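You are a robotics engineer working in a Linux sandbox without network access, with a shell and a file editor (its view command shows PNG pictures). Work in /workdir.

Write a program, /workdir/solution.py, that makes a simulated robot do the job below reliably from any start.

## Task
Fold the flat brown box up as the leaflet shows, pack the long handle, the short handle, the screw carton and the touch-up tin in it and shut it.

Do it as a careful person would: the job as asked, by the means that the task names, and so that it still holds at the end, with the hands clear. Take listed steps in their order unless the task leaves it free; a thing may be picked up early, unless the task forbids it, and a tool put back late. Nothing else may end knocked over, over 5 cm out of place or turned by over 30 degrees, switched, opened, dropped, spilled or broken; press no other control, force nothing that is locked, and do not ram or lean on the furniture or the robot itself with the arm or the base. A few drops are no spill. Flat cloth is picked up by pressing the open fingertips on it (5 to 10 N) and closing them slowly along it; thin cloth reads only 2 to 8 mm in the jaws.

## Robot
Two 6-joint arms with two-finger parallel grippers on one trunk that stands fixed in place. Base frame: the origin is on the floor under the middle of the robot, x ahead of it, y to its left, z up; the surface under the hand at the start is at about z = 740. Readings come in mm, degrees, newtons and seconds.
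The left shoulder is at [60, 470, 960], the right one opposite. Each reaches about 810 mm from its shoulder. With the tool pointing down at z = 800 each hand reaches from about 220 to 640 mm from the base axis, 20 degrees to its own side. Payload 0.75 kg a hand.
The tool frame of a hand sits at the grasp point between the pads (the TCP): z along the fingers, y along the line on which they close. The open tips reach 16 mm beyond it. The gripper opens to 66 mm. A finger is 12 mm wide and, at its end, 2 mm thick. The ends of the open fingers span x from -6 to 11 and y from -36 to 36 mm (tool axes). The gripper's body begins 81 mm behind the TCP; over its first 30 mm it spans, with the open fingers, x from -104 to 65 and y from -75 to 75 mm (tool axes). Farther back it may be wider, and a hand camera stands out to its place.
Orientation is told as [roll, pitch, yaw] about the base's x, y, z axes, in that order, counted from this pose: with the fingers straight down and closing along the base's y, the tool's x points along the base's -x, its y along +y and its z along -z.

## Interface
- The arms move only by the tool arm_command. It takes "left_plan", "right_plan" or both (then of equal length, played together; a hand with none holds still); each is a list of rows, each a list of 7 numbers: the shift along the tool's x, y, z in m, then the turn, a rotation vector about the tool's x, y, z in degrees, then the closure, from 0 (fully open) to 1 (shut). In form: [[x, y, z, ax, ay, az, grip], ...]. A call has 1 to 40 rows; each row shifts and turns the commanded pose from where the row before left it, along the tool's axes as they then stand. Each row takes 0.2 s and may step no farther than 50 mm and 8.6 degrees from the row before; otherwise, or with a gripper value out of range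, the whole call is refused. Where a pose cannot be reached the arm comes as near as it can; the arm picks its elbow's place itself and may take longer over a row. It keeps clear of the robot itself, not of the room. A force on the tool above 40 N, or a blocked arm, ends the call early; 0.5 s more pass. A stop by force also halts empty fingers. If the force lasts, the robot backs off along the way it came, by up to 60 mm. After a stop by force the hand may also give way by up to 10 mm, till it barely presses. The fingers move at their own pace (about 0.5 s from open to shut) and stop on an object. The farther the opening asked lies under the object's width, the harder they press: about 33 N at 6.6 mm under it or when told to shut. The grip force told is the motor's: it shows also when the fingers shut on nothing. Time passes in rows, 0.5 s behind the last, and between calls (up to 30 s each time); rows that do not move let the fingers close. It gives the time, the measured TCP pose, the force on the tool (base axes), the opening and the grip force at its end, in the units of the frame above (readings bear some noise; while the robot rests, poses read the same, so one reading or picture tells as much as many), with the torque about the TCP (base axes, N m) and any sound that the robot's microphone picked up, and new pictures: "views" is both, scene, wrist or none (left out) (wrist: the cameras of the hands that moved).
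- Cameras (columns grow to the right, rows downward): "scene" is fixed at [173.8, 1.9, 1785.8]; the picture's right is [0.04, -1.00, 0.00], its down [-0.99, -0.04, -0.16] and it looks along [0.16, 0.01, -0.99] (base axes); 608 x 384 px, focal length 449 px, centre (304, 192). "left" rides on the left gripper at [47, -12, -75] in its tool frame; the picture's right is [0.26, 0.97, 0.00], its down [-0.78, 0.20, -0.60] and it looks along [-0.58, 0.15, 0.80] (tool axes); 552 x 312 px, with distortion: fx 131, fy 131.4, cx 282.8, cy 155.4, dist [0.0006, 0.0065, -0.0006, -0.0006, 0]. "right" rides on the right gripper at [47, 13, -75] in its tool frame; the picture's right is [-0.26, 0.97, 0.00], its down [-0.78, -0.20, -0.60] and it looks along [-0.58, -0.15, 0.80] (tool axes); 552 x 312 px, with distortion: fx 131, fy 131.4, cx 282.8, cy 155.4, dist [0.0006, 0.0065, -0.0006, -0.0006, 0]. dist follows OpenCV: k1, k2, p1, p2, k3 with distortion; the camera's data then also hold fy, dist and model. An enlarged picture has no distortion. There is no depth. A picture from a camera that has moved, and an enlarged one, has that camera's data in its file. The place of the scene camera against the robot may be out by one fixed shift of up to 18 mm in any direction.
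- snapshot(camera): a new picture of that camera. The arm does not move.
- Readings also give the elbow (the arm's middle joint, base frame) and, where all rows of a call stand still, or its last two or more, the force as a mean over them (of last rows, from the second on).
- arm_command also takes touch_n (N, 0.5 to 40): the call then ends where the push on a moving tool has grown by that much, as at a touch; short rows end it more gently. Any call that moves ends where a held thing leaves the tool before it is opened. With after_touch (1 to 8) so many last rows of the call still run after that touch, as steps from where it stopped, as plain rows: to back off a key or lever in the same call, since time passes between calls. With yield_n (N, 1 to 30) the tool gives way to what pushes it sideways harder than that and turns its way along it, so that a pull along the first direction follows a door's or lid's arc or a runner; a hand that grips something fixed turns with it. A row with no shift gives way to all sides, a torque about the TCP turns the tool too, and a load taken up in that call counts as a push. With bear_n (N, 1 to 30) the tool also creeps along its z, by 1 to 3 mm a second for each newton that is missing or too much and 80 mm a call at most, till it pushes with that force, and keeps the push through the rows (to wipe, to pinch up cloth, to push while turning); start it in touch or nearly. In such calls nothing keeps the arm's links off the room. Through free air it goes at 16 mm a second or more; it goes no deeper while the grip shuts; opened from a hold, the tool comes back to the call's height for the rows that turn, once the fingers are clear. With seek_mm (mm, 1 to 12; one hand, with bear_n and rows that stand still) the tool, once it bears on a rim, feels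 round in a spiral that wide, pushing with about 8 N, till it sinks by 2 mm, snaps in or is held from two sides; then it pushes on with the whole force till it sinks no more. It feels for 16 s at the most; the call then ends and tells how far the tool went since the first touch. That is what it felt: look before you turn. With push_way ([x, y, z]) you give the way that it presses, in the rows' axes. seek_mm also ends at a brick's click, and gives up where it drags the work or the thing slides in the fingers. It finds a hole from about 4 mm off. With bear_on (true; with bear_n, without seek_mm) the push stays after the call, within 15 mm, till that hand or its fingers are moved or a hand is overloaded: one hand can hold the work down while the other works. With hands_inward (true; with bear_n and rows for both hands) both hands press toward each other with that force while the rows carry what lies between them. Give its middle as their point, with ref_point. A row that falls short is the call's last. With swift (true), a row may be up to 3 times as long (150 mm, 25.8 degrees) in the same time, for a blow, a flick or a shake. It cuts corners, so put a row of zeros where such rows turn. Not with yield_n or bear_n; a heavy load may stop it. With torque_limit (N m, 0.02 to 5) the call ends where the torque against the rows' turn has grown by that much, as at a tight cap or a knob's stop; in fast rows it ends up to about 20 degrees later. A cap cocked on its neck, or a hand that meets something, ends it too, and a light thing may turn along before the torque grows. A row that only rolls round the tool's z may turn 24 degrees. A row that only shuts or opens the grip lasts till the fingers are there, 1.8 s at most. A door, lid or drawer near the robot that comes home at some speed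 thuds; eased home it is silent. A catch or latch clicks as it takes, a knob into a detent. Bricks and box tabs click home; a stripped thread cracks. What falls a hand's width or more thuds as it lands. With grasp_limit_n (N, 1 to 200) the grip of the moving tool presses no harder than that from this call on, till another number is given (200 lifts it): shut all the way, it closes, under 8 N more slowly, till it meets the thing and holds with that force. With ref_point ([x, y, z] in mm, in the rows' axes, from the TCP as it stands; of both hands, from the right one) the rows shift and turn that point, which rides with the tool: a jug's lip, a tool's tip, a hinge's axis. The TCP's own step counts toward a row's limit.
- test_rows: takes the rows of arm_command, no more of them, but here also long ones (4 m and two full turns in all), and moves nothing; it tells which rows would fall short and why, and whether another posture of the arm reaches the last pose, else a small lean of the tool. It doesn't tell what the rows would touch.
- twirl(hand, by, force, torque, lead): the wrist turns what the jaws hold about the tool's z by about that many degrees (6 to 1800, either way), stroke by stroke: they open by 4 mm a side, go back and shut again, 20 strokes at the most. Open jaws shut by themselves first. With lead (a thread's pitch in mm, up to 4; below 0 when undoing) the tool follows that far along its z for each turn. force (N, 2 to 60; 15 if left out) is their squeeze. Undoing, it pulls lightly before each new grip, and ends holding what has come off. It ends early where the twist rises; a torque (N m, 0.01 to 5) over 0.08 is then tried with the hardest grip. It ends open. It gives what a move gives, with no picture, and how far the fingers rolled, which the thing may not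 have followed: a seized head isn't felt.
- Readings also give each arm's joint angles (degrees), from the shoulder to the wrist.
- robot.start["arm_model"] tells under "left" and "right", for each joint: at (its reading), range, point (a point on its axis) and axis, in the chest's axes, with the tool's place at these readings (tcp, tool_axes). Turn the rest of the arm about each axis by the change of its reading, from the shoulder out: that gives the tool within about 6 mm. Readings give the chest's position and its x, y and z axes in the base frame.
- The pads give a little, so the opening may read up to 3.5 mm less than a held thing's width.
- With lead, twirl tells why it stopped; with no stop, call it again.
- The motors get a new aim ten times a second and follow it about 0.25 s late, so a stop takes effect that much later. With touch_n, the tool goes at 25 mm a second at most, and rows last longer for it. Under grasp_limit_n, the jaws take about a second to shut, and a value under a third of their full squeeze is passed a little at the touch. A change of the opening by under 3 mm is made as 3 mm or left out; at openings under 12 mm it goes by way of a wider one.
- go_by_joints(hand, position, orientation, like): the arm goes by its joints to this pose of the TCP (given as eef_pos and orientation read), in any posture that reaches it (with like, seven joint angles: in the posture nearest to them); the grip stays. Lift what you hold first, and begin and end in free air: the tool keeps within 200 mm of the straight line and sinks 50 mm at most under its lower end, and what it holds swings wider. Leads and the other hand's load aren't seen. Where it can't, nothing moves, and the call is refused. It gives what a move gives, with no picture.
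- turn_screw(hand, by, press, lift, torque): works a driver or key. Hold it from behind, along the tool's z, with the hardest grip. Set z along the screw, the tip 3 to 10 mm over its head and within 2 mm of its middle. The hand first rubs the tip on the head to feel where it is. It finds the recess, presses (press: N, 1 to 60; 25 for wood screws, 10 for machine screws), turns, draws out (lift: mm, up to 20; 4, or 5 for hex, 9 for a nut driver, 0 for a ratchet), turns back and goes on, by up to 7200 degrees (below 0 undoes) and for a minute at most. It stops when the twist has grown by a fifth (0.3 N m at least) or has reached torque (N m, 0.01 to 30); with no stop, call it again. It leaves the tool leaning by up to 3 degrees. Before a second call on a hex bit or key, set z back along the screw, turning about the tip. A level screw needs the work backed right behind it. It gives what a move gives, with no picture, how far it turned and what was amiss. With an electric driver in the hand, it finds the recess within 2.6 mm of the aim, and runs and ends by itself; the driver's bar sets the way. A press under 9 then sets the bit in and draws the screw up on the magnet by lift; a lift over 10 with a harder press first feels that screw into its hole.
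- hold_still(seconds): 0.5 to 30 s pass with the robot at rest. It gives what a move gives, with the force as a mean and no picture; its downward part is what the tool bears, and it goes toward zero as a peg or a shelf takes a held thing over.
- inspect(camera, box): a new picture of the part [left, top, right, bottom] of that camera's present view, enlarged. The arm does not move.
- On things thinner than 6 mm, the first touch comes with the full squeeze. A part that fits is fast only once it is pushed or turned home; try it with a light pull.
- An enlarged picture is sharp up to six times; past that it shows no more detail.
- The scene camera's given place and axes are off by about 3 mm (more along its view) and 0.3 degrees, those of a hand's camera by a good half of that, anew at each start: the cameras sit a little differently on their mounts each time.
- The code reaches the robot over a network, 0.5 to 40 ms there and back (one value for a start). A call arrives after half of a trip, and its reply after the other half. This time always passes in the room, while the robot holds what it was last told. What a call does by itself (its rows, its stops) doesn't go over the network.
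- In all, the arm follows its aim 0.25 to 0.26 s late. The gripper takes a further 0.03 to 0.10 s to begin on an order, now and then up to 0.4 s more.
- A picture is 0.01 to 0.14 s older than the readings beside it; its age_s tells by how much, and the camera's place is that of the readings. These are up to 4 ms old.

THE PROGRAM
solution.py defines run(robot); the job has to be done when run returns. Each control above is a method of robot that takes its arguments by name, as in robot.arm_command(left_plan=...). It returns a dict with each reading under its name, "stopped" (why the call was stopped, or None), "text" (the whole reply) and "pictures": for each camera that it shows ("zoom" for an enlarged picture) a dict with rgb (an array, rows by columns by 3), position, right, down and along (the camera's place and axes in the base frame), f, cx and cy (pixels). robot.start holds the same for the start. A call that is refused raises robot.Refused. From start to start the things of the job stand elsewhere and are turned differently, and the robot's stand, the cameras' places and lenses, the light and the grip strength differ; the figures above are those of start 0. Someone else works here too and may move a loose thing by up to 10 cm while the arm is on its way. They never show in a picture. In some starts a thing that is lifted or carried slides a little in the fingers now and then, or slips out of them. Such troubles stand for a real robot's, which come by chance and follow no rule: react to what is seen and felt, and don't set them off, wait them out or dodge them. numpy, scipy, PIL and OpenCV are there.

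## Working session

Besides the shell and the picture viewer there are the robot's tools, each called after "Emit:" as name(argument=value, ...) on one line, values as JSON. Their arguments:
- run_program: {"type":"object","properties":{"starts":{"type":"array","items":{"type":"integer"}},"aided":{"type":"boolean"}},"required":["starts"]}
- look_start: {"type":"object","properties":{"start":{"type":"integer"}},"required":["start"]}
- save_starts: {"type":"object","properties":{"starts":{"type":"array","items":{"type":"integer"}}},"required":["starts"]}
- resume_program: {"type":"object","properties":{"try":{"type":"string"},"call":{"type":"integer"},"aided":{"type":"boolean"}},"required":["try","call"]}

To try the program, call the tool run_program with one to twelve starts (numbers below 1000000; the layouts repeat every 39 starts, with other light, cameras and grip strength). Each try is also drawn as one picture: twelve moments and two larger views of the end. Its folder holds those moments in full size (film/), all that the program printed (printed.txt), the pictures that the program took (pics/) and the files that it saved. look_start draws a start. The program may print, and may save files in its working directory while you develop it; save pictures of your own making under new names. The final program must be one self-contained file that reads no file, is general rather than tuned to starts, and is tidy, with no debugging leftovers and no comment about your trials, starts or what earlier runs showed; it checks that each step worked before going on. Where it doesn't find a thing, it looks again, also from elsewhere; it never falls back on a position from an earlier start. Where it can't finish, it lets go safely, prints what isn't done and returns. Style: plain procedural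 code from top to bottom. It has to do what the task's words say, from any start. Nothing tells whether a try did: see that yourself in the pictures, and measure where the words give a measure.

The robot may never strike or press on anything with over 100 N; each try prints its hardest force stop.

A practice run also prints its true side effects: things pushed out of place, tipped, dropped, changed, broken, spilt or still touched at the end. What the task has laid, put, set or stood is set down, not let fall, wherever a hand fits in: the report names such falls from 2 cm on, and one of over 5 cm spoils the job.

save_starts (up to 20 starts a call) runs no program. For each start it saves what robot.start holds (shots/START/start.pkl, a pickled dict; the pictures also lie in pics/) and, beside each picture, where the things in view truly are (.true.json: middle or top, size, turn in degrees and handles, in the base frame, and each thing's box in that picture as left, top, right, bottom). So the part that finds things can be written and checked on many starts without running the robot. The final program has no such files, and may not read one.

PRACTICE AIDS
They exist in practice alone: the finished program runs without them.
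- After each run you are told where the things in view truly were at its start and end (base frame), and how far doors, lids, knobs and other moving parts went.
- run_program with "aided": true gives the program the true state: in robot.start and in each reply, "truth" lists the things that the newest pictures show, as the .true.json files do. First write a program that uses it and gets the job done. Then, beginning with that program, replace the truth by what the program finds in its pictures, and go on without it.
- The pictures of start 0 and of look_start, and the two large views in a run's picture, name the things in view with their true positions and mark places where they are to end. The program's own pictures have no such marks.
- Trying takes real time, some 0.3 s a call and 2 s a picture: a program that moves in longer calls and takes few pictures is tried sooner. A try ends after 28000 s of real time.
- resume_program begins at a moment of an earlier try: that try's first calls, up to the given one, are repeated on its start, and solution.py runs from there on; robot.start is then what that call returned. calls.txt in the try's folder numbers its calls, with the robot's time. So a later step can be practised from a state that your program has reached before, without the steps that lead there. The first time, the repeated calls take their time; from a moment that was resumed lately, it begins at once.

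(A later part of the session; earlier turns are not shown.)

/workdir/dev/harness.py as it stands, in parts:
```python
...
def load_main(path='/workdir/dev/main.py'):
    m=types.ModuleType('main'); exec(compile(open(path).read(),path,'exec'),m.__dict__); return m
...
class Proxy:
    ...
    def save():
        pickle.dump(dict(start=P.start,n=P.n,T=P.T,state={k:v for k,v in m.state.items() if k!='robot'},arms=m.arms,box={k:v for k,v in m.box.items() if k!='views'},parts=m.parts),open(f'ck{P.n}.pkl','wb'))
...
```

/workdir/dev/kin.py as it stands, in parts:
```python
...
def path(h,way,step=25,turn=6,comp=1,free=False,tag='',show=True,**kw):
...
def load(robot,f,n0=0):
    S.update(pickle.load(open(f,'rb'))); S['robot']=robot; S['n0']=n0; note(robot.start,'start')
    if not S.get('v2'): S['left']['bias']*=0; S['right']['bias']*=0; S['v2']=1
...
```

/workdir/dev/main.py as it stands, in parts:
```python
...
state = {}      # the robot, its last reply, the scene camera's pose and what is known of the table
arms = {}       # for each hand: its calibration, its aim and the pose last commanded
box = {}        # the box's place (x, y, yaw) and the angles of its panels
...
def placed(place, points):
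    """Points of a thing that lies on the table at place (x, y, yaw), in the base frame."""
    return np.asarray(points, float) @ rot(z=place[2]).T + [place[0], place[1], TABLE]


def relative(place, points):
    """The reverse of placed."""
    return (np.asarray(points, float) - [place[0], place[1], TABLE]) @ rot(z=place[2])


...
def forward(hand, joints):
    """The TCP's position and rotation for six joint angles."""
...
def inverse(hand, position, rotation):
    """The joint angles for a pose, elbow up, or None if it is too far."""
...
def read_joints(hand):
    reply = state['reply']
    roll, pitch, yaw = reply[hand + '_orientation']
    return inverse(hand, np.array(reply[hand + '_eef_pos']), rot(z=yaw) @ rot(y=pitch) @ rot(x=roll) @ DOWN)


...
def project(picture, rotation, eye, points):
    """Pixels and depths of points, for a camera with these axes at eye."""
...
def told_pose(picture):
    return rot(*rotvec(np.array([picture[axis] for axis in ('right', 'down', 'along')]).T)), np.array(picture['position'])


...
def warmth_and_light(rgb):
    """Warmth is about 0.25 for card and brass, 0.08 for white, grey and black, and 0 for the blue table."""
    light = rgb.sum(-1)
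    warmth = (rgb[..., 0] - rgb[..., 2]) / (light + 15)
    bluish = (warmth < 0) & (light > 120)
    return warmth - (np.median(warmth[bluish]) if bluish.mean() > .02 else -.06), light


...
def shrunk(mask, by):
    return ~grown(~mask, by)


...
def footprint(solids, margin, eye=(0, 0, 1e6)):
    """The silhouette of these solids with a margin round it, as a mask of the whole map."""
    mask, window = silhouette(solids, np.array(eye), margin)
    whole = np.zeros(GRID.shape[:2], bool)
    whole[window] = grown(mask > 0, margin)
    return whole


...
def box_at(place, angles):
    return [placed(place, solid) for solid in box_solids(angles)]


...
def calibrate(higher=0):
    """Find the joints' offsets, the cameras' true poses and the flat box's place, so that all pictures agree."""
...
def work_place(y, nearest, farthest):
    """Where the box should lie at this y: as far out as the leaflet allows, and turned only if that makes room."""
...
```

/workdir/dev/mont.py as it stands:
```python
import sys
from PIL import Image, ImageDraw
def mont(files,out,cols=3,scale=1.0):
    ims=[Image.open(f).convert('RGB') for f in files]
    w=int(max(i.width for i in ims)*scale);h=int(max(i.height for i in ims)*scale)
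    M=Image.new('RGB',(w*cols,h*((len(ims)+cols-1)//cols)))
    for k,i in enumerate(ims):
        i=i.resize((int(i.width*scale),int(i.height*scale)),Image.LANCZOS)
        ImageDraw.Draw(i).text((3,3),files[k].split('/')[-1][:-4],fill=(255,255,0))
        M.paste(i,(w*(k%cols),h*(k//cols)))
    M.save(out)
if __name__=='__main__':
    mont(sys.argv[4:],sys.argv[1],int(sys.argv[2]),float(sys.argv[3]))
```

Emit:
run_program(starts=[30], aided=true)

```text
start 30: the program ran to its end; ended at 6 s after 200 calls; force stops 0; side effects: none; picture: runs/063_start30/film.png
truly, at the start (base frame, mm): flat brown box middle [293.0, 48.0, 741.0], turned 15.0 degrees; long handle middle [273.0, -244.0, 748.0], turned -29.0 degrees; flat brown box inside top [292.0, 49.0, 743.0], turned 15.0 degrees; short handle middle [238.0, -406.0, 748.0], turned -68.0 degrees; screw carton middle [538.0, -191.0, 750.0], turned -106.0 degrees; touch-up tin middle [426.0, -278.0, 751.0], turned 77.0 degrees; flat brown box front wall middle [323.0, -64.0, 741.0], turned to -0.0 degrees (shut 90.0, open 0.0); flat brown box wall top middle [330.0, -91.0, 741.0], turned to -0.0 degrees (shut 90.0, open 0.0); flat brown box inner wall middle [337.0, -117.0, 741.0], turned to 0.0 degrees (shut 90.0, open 0.0); flat brown box left front ear middle [202.0, -98.0, 741.0], turned to -0.0 degrees (shut 90.0, open 0.0); flat brown box left side middle [171.0, 15.0, 741.0], turned to 0.0 degrees (shut 90.0, open 0.0); flat brown box right front ear middle [444.0, -33.0, 741.0], turned to -0.0 degrees (shut 90.0, open 0.0); flat brown box right side middle [414.0, 80.0, 741.0], turned to 0.0 degrees (shut 90.0, open 0.0); flat brown box back wall middle [263.0, 159.0, 741.0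], turned to -0.0 degrees (shut 90.0, open 0.0); flat brown box right back ear middle [384.0, 191.0, 741.0], turned to 0.0 degrees (shut 90.0, open 0.0); flat brown box lid middle [234.0, 266.0, 741.0], turned to 0.0 degrees (shut 90.0, open 0.0)
truly, at the end (base frame, mm): flat brown box middle [293.0, 48.0, 741.0], turned 15.0 degrees; long handle middle [273.0, -244.0, 748.0], turned -29.0 degrees; flat brown box inside top [292.0, 49.0, 743.0], turned 15.0 degrees; short handle middle [238.0, -406.0, 748.0], turned -68.0 degrees; screw carton middle [538.0, -191.0, 750.0], turned -106.0 degrees; touch-up tin middle [426.0, -278.0, 751.0], turned 77.0 degrees; flat brown box lid flap middle [207.0, 369.0, 741.0], turned to 0.0 degrees (shut 90.0, open 0.0); flat brown box right lid wing middle [345.0, 299.0, 741.0], turned to 0.0 degrees (shut 90.0, open 0.0); flat brown box lid middle [234.0, 266.0, 741.0], turned to 0.0 degrees (shut 90.0, open 0.0); flat brown box right back ear middle [384.0, 191.0, 741.0], turned to 0.0 degrees (shut 90.0, open 0.0); flat brown box back wall middle [263.0, 159.0, 741.0], turned to -0.0 degrees (shut 90.0, open 0.0); flat brown box inner wall middle [337.0, -117.0, 741.0], turned to 0.0 degrees (shut 90.0, open 0.0); packed carton middle [715.0, -452.0, 890.0], turned -95.0 degrees; flat brown box wall top middle [330.0, -91.0, 741.0], turned to -0.0 degrees (shut 90.0, open 0.0); flat brown box left front ear middle [202.0, -98.0, 741.0], turned to -0.0 degrees (shut 90.0, open 0.0)
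truly, parts that move: flat brown box front wall turns from 90 (shut) to 0 (open) degrees: -0 at the start, -0 to -0 on the way, -0 at the end; flat brown box wall top turns from 90 (shut) to 0 (open) degrees: -0 at the start, -0 to -0 on the way, -0 at the end; flat brown box inner wall turns from 90 (shut) to 0 (open) degrees: 0 at the start, 0 to 0 on the way, 0 at the end; flat brown box left front ear turns from 90 (shut) to 0 (open) degrees: -0 at the start, -0 to -0 on the way, -0 at the end; flat brown box left side turns from 90 (shut) to 0 (open) degrees: 0 at the start, 0 to 0 on the way, 0 at the end; flat brown box right front ear turns from 90 (shut) to 0 (open) degrees: -0 at the start, -0 to -0 on the way, -0 at the end; flat brown box right side turns from 90 (shut) to 0 (open) degrees: 0 at the start, 0 to 0 on the way, 0 at the end; flat brown box back wall turns from 90 (shut) to 0 (open) degrees: -0 at the start, -0 to -0 on the way, -0 at the end
```

```bash
cd /workdir && grep '^#' runs/063_start30/out.txt; cd runs/062_start10/pics; python3 ../../../dev/mont.py /tmp/m.png 4 0.6 $(ls *_left.png *_right.png | sort | sed -n 3,18p)
```

```text
#! # R across z-25 [(-110, 254), (-60, 254), (-10, 254), (40, 256), (90, 256), (140, 254), (190, 252)]
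#! # R across z3 [(-110, 254), (-60, 254), (-10, 254), (40, 254), (90, 256), (140, 254), (190, 252)]
#! # R across z3 t8 [(-110, 242), (-60, 242), (-10, 242), (40, 242), (90, 242), (140, 240), (190, 240)]
#! # R along z-25 [(-110, 242), (-60, 242), (-10, 242), (40, 242), (90, 242), (140, 242), (190, 240)]
#! # L across z-15 [(-40, 256), (20, 254), (80, 254), (140, 254), (200, 254)]
```

View /tmp/m.png

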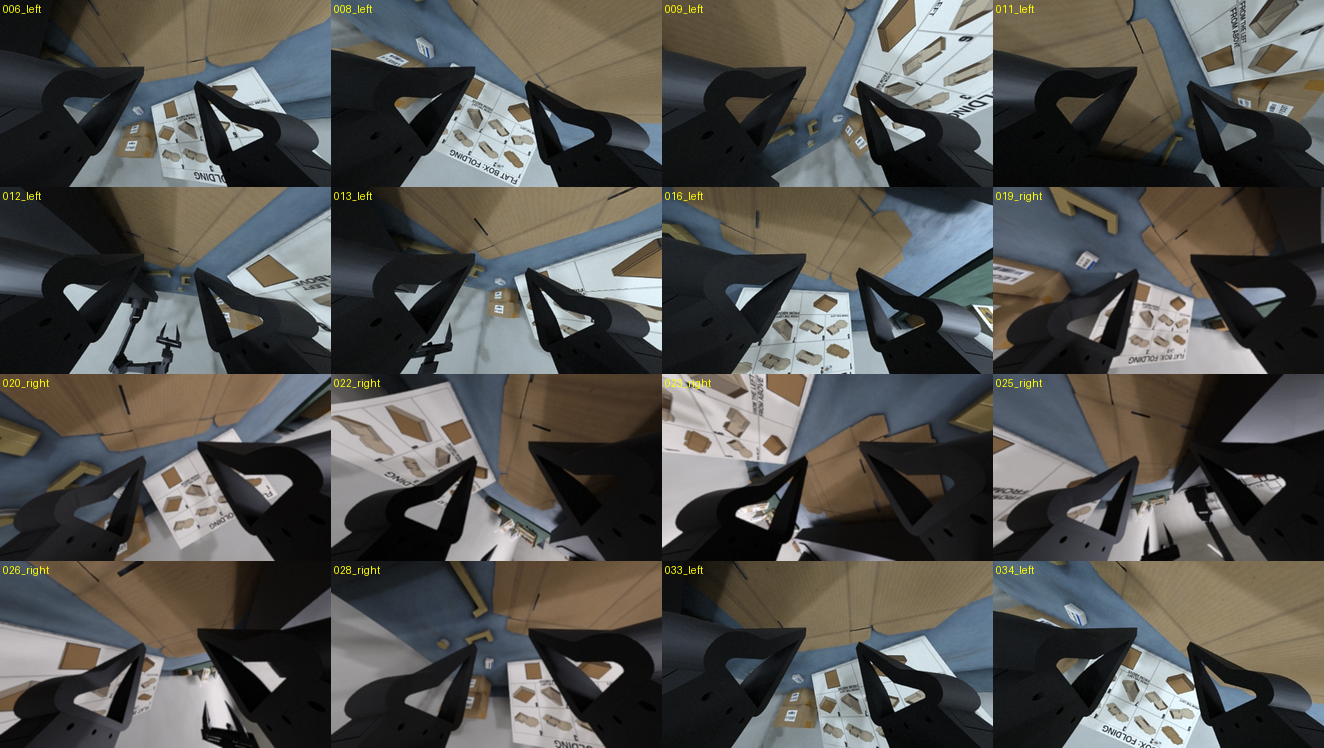

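```bash
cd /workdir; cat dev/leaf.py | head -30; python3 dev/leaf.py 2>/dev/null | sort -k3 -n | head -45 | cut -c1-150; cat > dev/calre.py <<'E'
"replay calibration from a run's pics: python3 dev/calre.py runs/062_start10 x y yaw [first 14 offset]"
import sys,glob,json,pickle; sys.path.insert(0,'/workdir/dev')
from harness import *
from PIL import Image
def loadpic(p):
    d=json.load(open(p[:-4]+'.json')); d['rgb']=np.array(Image.open(p).convert('RGB')); return d
def prepare(m,run,k=0):
    ck=pickle.load(open(sorted(glob.glob(run+'/ck*.pkl'),key=lambda s:int(s.split('ck')[-1][:-4]))[0],'rb'))
    m.arms.update(ck['arms']); m.box.update(ck['box']); st=ck['start']; m.state.update(ck['state']); m.state['reply']=st
    told={}
    for h in m.SIDE:
        p,R=m.forward(h,m.read_joints(h)); ax,eye=m.told_pose(st['pictures'][h]); told[h]=(R.T@ax,(eye-p)@R)
        m.arms[h].update(offsets=np.zeros(6),camera=m.arms[h]['mount'])
    shots={}
    for h in m.SIDE:
        fs=[f for f in sorted(glob.glob(run+f'/pics/*_{h}.png')) if '/000_' not in f][7*k:7*k+7]; shots[h]=[]
        for fn in fs:
            pic=loadpic(fn); ax,eye=m.told_pose(pic); R=ax@told[h][0].T; shots[h].append((h,m.inverse(h,eye-R@told[h][1],R),pic))
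    m.photograph_blank=lambda h,*a:shots[h]; m.go=lambda *a,**k:None; m.calibrate_scene=lambda:None
    return shots
if __name__=='__main__':
    m=load_main(); prepare(m,sys.argv[1],int(sys.argv[5]) if len(sys.argv)>5 else 0); m.box['place']=np.array(sys.argv[2:5],float)
    lc=m.locate_camera; out=[]
    def lc2(*a,**k):
        r=lc(*a,**k); out.append('-' if r is None else f'{np.linalg.norm(r[1]-a[2]):.0f}'); return r
    m.locate_camera=lc2
    print(m.calibrate(),m.box['place'],[m.arms[h]['offsets'] for h in m.SIDE])
    for i in range(0,len(out),14): print(*out[i:i+14])
E
python3 dev/calre.py runs/062_start10 286 113.5 -20.5; python3 dev/calre.py runs/062_start10 279 131 -20.2
```

```text
import sys,json; sys.path.insert(0,'dev')
from kin import *
xs=np.arange(860,380,-2.);ys=np.arange(700,-500,-2.);Y,X=np.meshgrid(ys,xs);P=np.stack([X,Y,X*0+740],-1).reshape(-1,3)
for i in range(39):
    pic=pickle.load(open(f'shots/{i}/start.pkl','rb'))['pictures']['scene']; R,p=campose(pic)
    q=project(pic,(P-p)@R).reshape(X.shape+(2,)).astype(np.float32)
    im=cv2.remap(cv2.GaussianBlur(pic['rgb'],(0,0),.7),q[...,0],q[...,1],cv2.INTER_LINEAR).astype(float)
    w=im.min(2); m=(w>.72*np.percentile(w,98)).astype(np.uint8); m=cv2.morphologyEx(m,cv2.MORPH_CLOSE,np.ones((5,5)))
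    n,lab,st,_=cv2.connectedComponentsWithStats(m); k=[j for j in range(1,n) if st[j,4]>600]; m=np.isin(lab,k)
    pts=np.stack([X[m],Y[m]],1); best=max((((d:=pts@cs(a))<d.min()+8).sum(),a,d.min()) for a in np.arange(-30,30,.5))
    a=best[1]; d=pts@cs(a); e=pts[d<best[2]+12]; e0,e1=e[e[:,1].argmin()],e[e[:,1].argmax()]
    print(i,fmt(e0,0),fmt(e1,0),end=' | ' if i%4<3 else '\n')
8 [782 -334] [606 462] | 9 [742 28] [672 444] | 10 [552 -94] [542 330] | 11 [616 -104] [676 314]
12 [566 -230] [680 180] | 13 [636 -66] [626 364] | 14 [722 -76] [690 348] | 15 [570 -70] [606 354]
32 [576 -210] [594 212] | 33 [546 252] [544 528] | 34 [630 -60] [608 364] | 35 [644 12] [596 430]
20 [616 -194] [690 224] | 21 [708 -114] [738 306] | 22 [662 -186] [572 248] | 23 [672 24] [734 446]
16 [622 -158] [628 266] | 17 [678 -60] [714 364] | 18 [566 -76] [492 342] | 19 [604 -56] [632 366]
24 [626 -140] [596 182] | 25 [718 -88] [666 332] | 26 [580 -6] [588 408] | 27 [670 36] [600 456]
36 [686 -78] [652 350] | 37 [592 24] [506 444] | 38 [564 -36] [656 380] | 
28 [598 -32] [672 384] | 29 [588 44] [576 478] | 30 [526 -118] [568 316] | 31 [572 10] [566 440]
4 [584 -20] [580 406] | 5 [722 -78] [730 342] | 6 [644 -76] [664 348] | 7 [702 76] [648 482]
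0 [384 566] [394 700] | 1 [600 -46] [634 378] | 2 [582 -130] [590 294] | 3 [640 -254] [658 170]
False [286.  113.5 -20.5] [array([0., 0., 0., 0., 0., 0.]), array([0., 0., 0., 0., 0., 0.])]
18 - - - - - 18 12 10 6 6 54 10 -
2 - - - - - 0 2 0 3 0 9 1 -
2 - - - - - 0 2 1 3 0 8 2 -
False [279.  131.  -20.2] [array([0., 0., 0., 0., 0., 0.]), array([0., 0., 0., 0., 0., 0.])]
4 - - - - - 4 14 17 18 20 19 15 -
2 - - - - - 0 2 0 3 0 8 1 -
2 - - - - - 0 2 1 3 0 8 2 -
```

```bash
cd /workdir && cat > /tmp/c1.py <<'E'
import sys; sys.path.insert(0,'/workdir/dev')
from calre import *
import cv2
m=load_main(); shots=prepare(m,'runs/062_start10'); place=np.array([279,131,-20.2]); ims=[]
for h,j,pic in shots['left'][:6]+shots['right'][3:5]:
    p,R=m.forward(h,j); Rc=m.rot(z=-place[2])@R@m.arms[h]['camera axes']; eye=m.relative(place,p+R@m.arms[h]['camera'])
    w,l=m.warmth_and_light(cv2.GaussianBlur(pic['rgb'].astype(np.float32),(0,0),.7))
    im=np.dstack([(w>.17)*200,((w<.07)&(l>100))*0+np.clip(l/3,0,255)*.6,((w<.07)&(l>100))*200]).astype(np.uint8).copy()
    px,d=m.project(pic,Rc,eye,m.EDGE[:,0])
    for q in px[d>20]: cv2.circle(im,tuple(int(x) for x in np.clip(q,-99,999)),1,(255,255,0),-1)
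    ims.append(im); print(h,np.round(np.percentile(w[(l>150)&(w>.1)],[10,50,90])*100),((d>20)&(px>4).all(1)&(px<[548,308]).all(1)).sum())
Image.fromarray(np.vstack([np.hstack(ims[i:i+2]) for i in range(0,8,2)])).save('/tmp/m.png')
E
python3 /tmp/c1.py
```

```text
left [16. 18. 20.] 194
left [15. 16. 17.] 169
left [14. 16. 18.] 141
left [14. 15. 18.] 207
left [14. 15. 18.] 153
left [14. 15. 18.] 118
right [10. 17. 28.] 399
right [19. 20. 23.] 334
```

View /tmp/m.png

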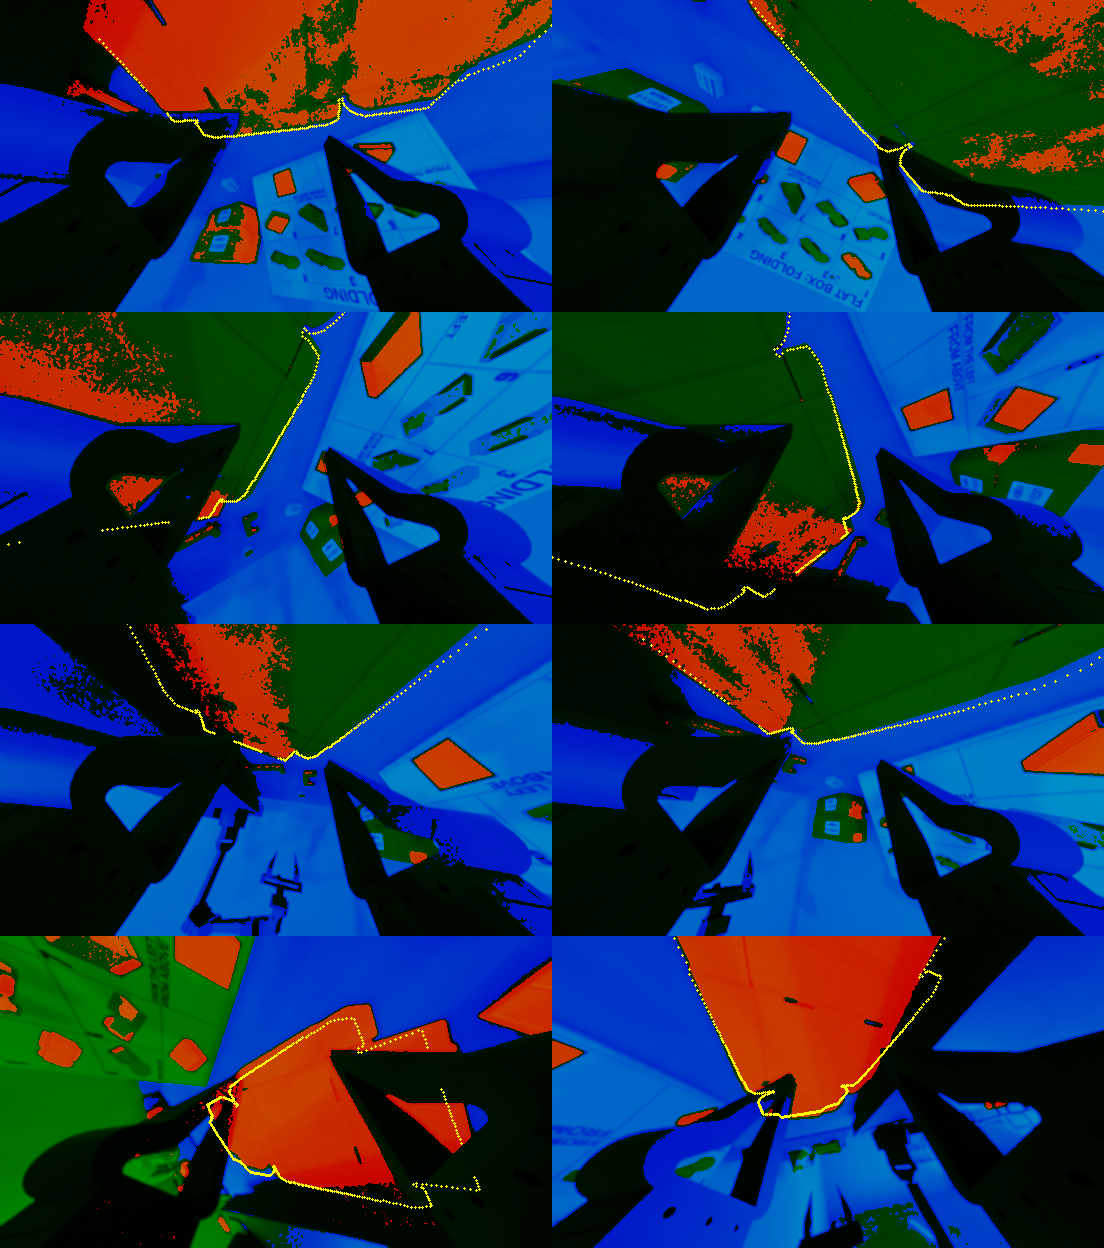

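```bash
cd /workdir && cat > /tmp/c2.py <<'E'
import sys; sys.path.insert(0,'/workdir/dev')
from calre import *
import cv2
m=load_main()
strip=m.GRID[40:1150:4,185:400:4].reshape(-1,3)
for run in sorted(glob.glob('runs/062_*'))+['runs/059_start3','runs/059_start0']:
  s=run[5:]
  for h in ('left','right'):
    o=[]
    for fn in sorted(glob.glob(run+f'/pics/*_{h}.png'))[1:8]:
        pic=loadpic(fn); rgb=cv2.GaussianBlur(pic['rgb'].astype(np.float32),(0,0),.7); l=rgb.sum(2); w=(rgb[...,0]-rgb[...,2])/(l+15)
        px,d=m.project(pic,*m.told_pose(pic),strip); ok=(d>20)&(px>1).all(1)&(px<[550,310]).all(1); c,r=px[ok].astype(int).T
        ws,ls=w[r,c],l[r,c]; b=(ws<.03)&(ls>120); k=(ws>.07)&(ls>120)
        o.append((np.median(w[(w<0)&(l>120)]),np.percentile(ws[b],35) if b.any() else 9,np.median(ws[k]) if k.any() else 9))
    o=np.array(o)*100; s+=f' | {h[0]} old {o[:,0].min():.0f}..{o[:,0].max():.0f} new {o[:,1].min():.0f}..{o[:,1].max():.0f} card {o[:,2].min():.0f}..{o[:,2].max():.0f}'
  print(s)
E
python3 /tmp/c2.py
```

```text
062_start10 | l old -8..-3 new -14..-12 card 11..11 | r old -10..-4 new -10..-8 card 15..16
062_start13 | l old -8..-6 new -9..-7 card 16..16 | r old -5..-4 new -5..-3 card 19..20
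062_start18 | l old -6..-4 new -7..-6 card 18..19 | r old -7..-6 new -7..-4 card 17..18
062_start26 | l old -9..-8 new -10..-10 card 15..16 | r old -8..-1 new -8..-6 card 17..18
062_start30 | l old -4..-3 new -4..-3 card 19..19 | r old -3..-2 new -3..-1 card 20..21
062_start5 | l old -6..-4 new -6..-4 card 19..19 | r old -6..-6 new -7..-3 card 18..19
059_start3 | l old -2..-2 new -3..-1 card 23..24 | r old -1..-0 new -1..-0 card 25..25
059_start0 | l old -4..-2 new -4..-3 card 20..21 | r old -3..-1 new -2..2 card 21..23
```

```bash
cd /workdir && cat > /tmp/c3.py <<'E'
import sys; sys.path.insert(0,'/workdir/dev')
from calre import *
m=load_main(); ims=[]
for run,ck in (('062_start30',28),('062_start18',28),('062_start26',28),('062_start13',28)):
    d=pickle.load(open(f'runs/{run}/ck{ck}.pkl','rb')); m.state.update(d['state'])
    D=[x for x in pickle.load(open(f'runs/{run}/data.pkl','rb')) if x['kind']=='survey'][0]
    pic,R,eye=D['shots'][0]; px,_=m.project(pic,R,eye,m.GRID); im=m.cv2.remap(pic['rgb'],px.astype(np.float32),None,1)
    for mask,c in ((m.state['leaflet'],(255,0,0)),(m.state['bare'],(0,255,0))): im[mask&~m.shrunk(mask,2.5)]=c
    pl=m.work_place(30,388,405); print(pl,m.work_place(-50,380,396)); fp=m.footprint(m.box_at(pl,dict.fromkeys(m.PANELS,0)),0); im[fp&~m.shrunk(fp,2.5)]=(255,255,0)
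    ims.append(im[:1000:2,::2])
Image.fromarray(np.hstack(ims)).save('/tmp/m.png')
E
python3 /tmp/c3.py
```

```text
[370.  30.   0.] [362. -50.   0.]
[385.7  30.    9. ] [381.5 -50.    2. ]
[402.  30.   0.] [396. -50.   0.]
[405.  30.   0.] [396. -50.   0.]
```

View /tmp/m.png

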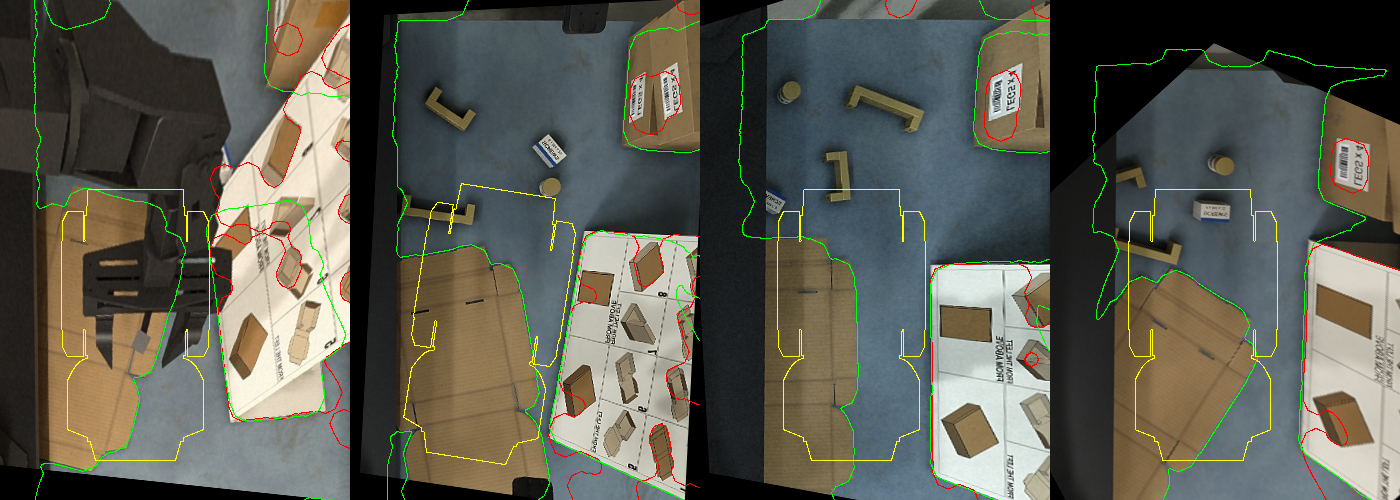

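```bash
cd /workdir && grep -E '^# (299|303|318|322) ' runs/062_start26/out.txt | cut -c1-90; cat > /tmp/c4.py <<'E'
import sys; sys.path.insert(0,'/workdir/dev')
from calre import *
m=load_main(); rows=[]
for run,n in (('062_start13',359),('062_start26',360),('059_start3',300),('061_start0',332)):
    D=[x for x in pickle.load(open(f'runs/{run}/data.pkl','rb')) if x['n']==n][0]; pl=D['after']['place']; ims=[]
    U,V=np.meshgrid(np.arange(-115,115),np.arange(-110,110)); G=m.placed(pl,np.dstack([U,V,U*0+14]))
    for pic,R,eye in D['shots'][:3]:
        px,_=m.project(pic,R,eye,G); im=m.cv2.remap(m.cv2.GaussianBlur(pic['rgb'].astype(np.float32),(0,0),.8),px.astype(np.float32),None,1)
        l=im.sum(2); y=(im[...,1]-(im[...,0]+im[...,2])/2)/(l+15); w=(im[...,0]-im[...,2])/(l+15); y-=np.median(y[w>.1])
        ims+=[im.astype(np.uint8),np.dstack([np.clip(128+y*2500,0,255)]*3).astype(np.uint8)]
    rows.append(np.hstack(ims))
Image.fromarray(np.vstack(rows)).save('/tmp/m.png')
E
python3 /tmp/c4.py
```

```text
# 299 survey 4s long [456 -321]err[4 5 -0] short[470 -221]err[2 5 0] screw[384 -282]err[4 
# 303 look_at_part 1s long [457 -322]err[5 4 0]
# 318 survey 4s long [511 -349]err[4 5 0] short[471 -222]err[3 4 -1] screw[383 -284]err[3 
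# 322 look_at_part 1s long [511 -350]err[4 4 0]
```

View /tmp/m.png

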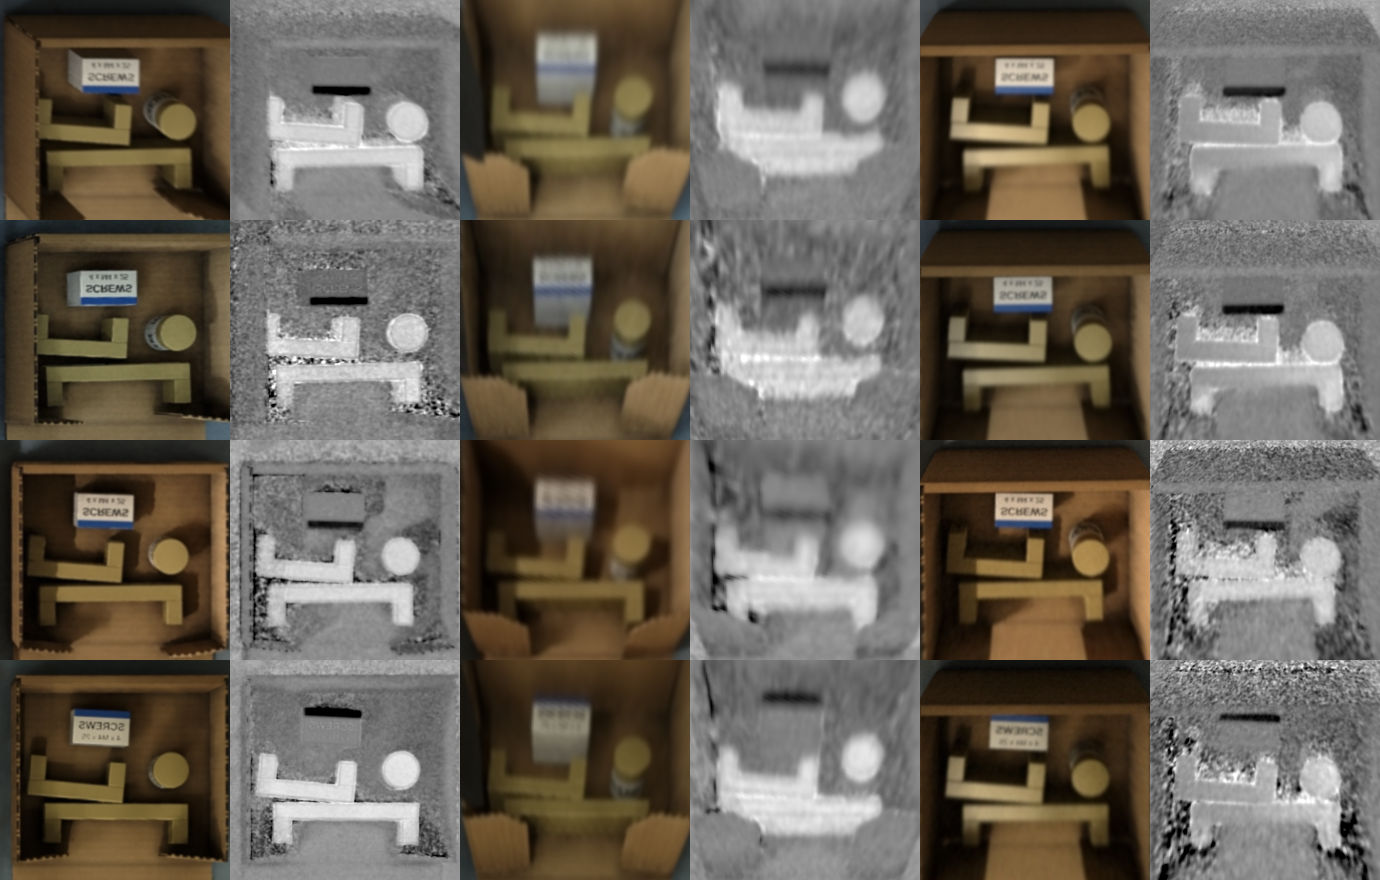

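```bash
cd /workdir && wc -l src/*.py dev/main.py && ls runs | tail -20
```

```text
   120 src/a_base.py
   214 src/b_arms.py
   449 src/c_see.py
   213 src/d_parts.py
   363 src/e_fold.py
   117 src/f_run.py
  1476 dev/main.py
  2952 total
051_start3
052_start3
053_start3
054_start3
055_start3
056_start3
057_start3
058_start0
058_start3
059_start0
059_start3
060_start0
061_start0
062_start10
062_start13
062_start18
062_start26
062_start30
062_start5
063_start30
```

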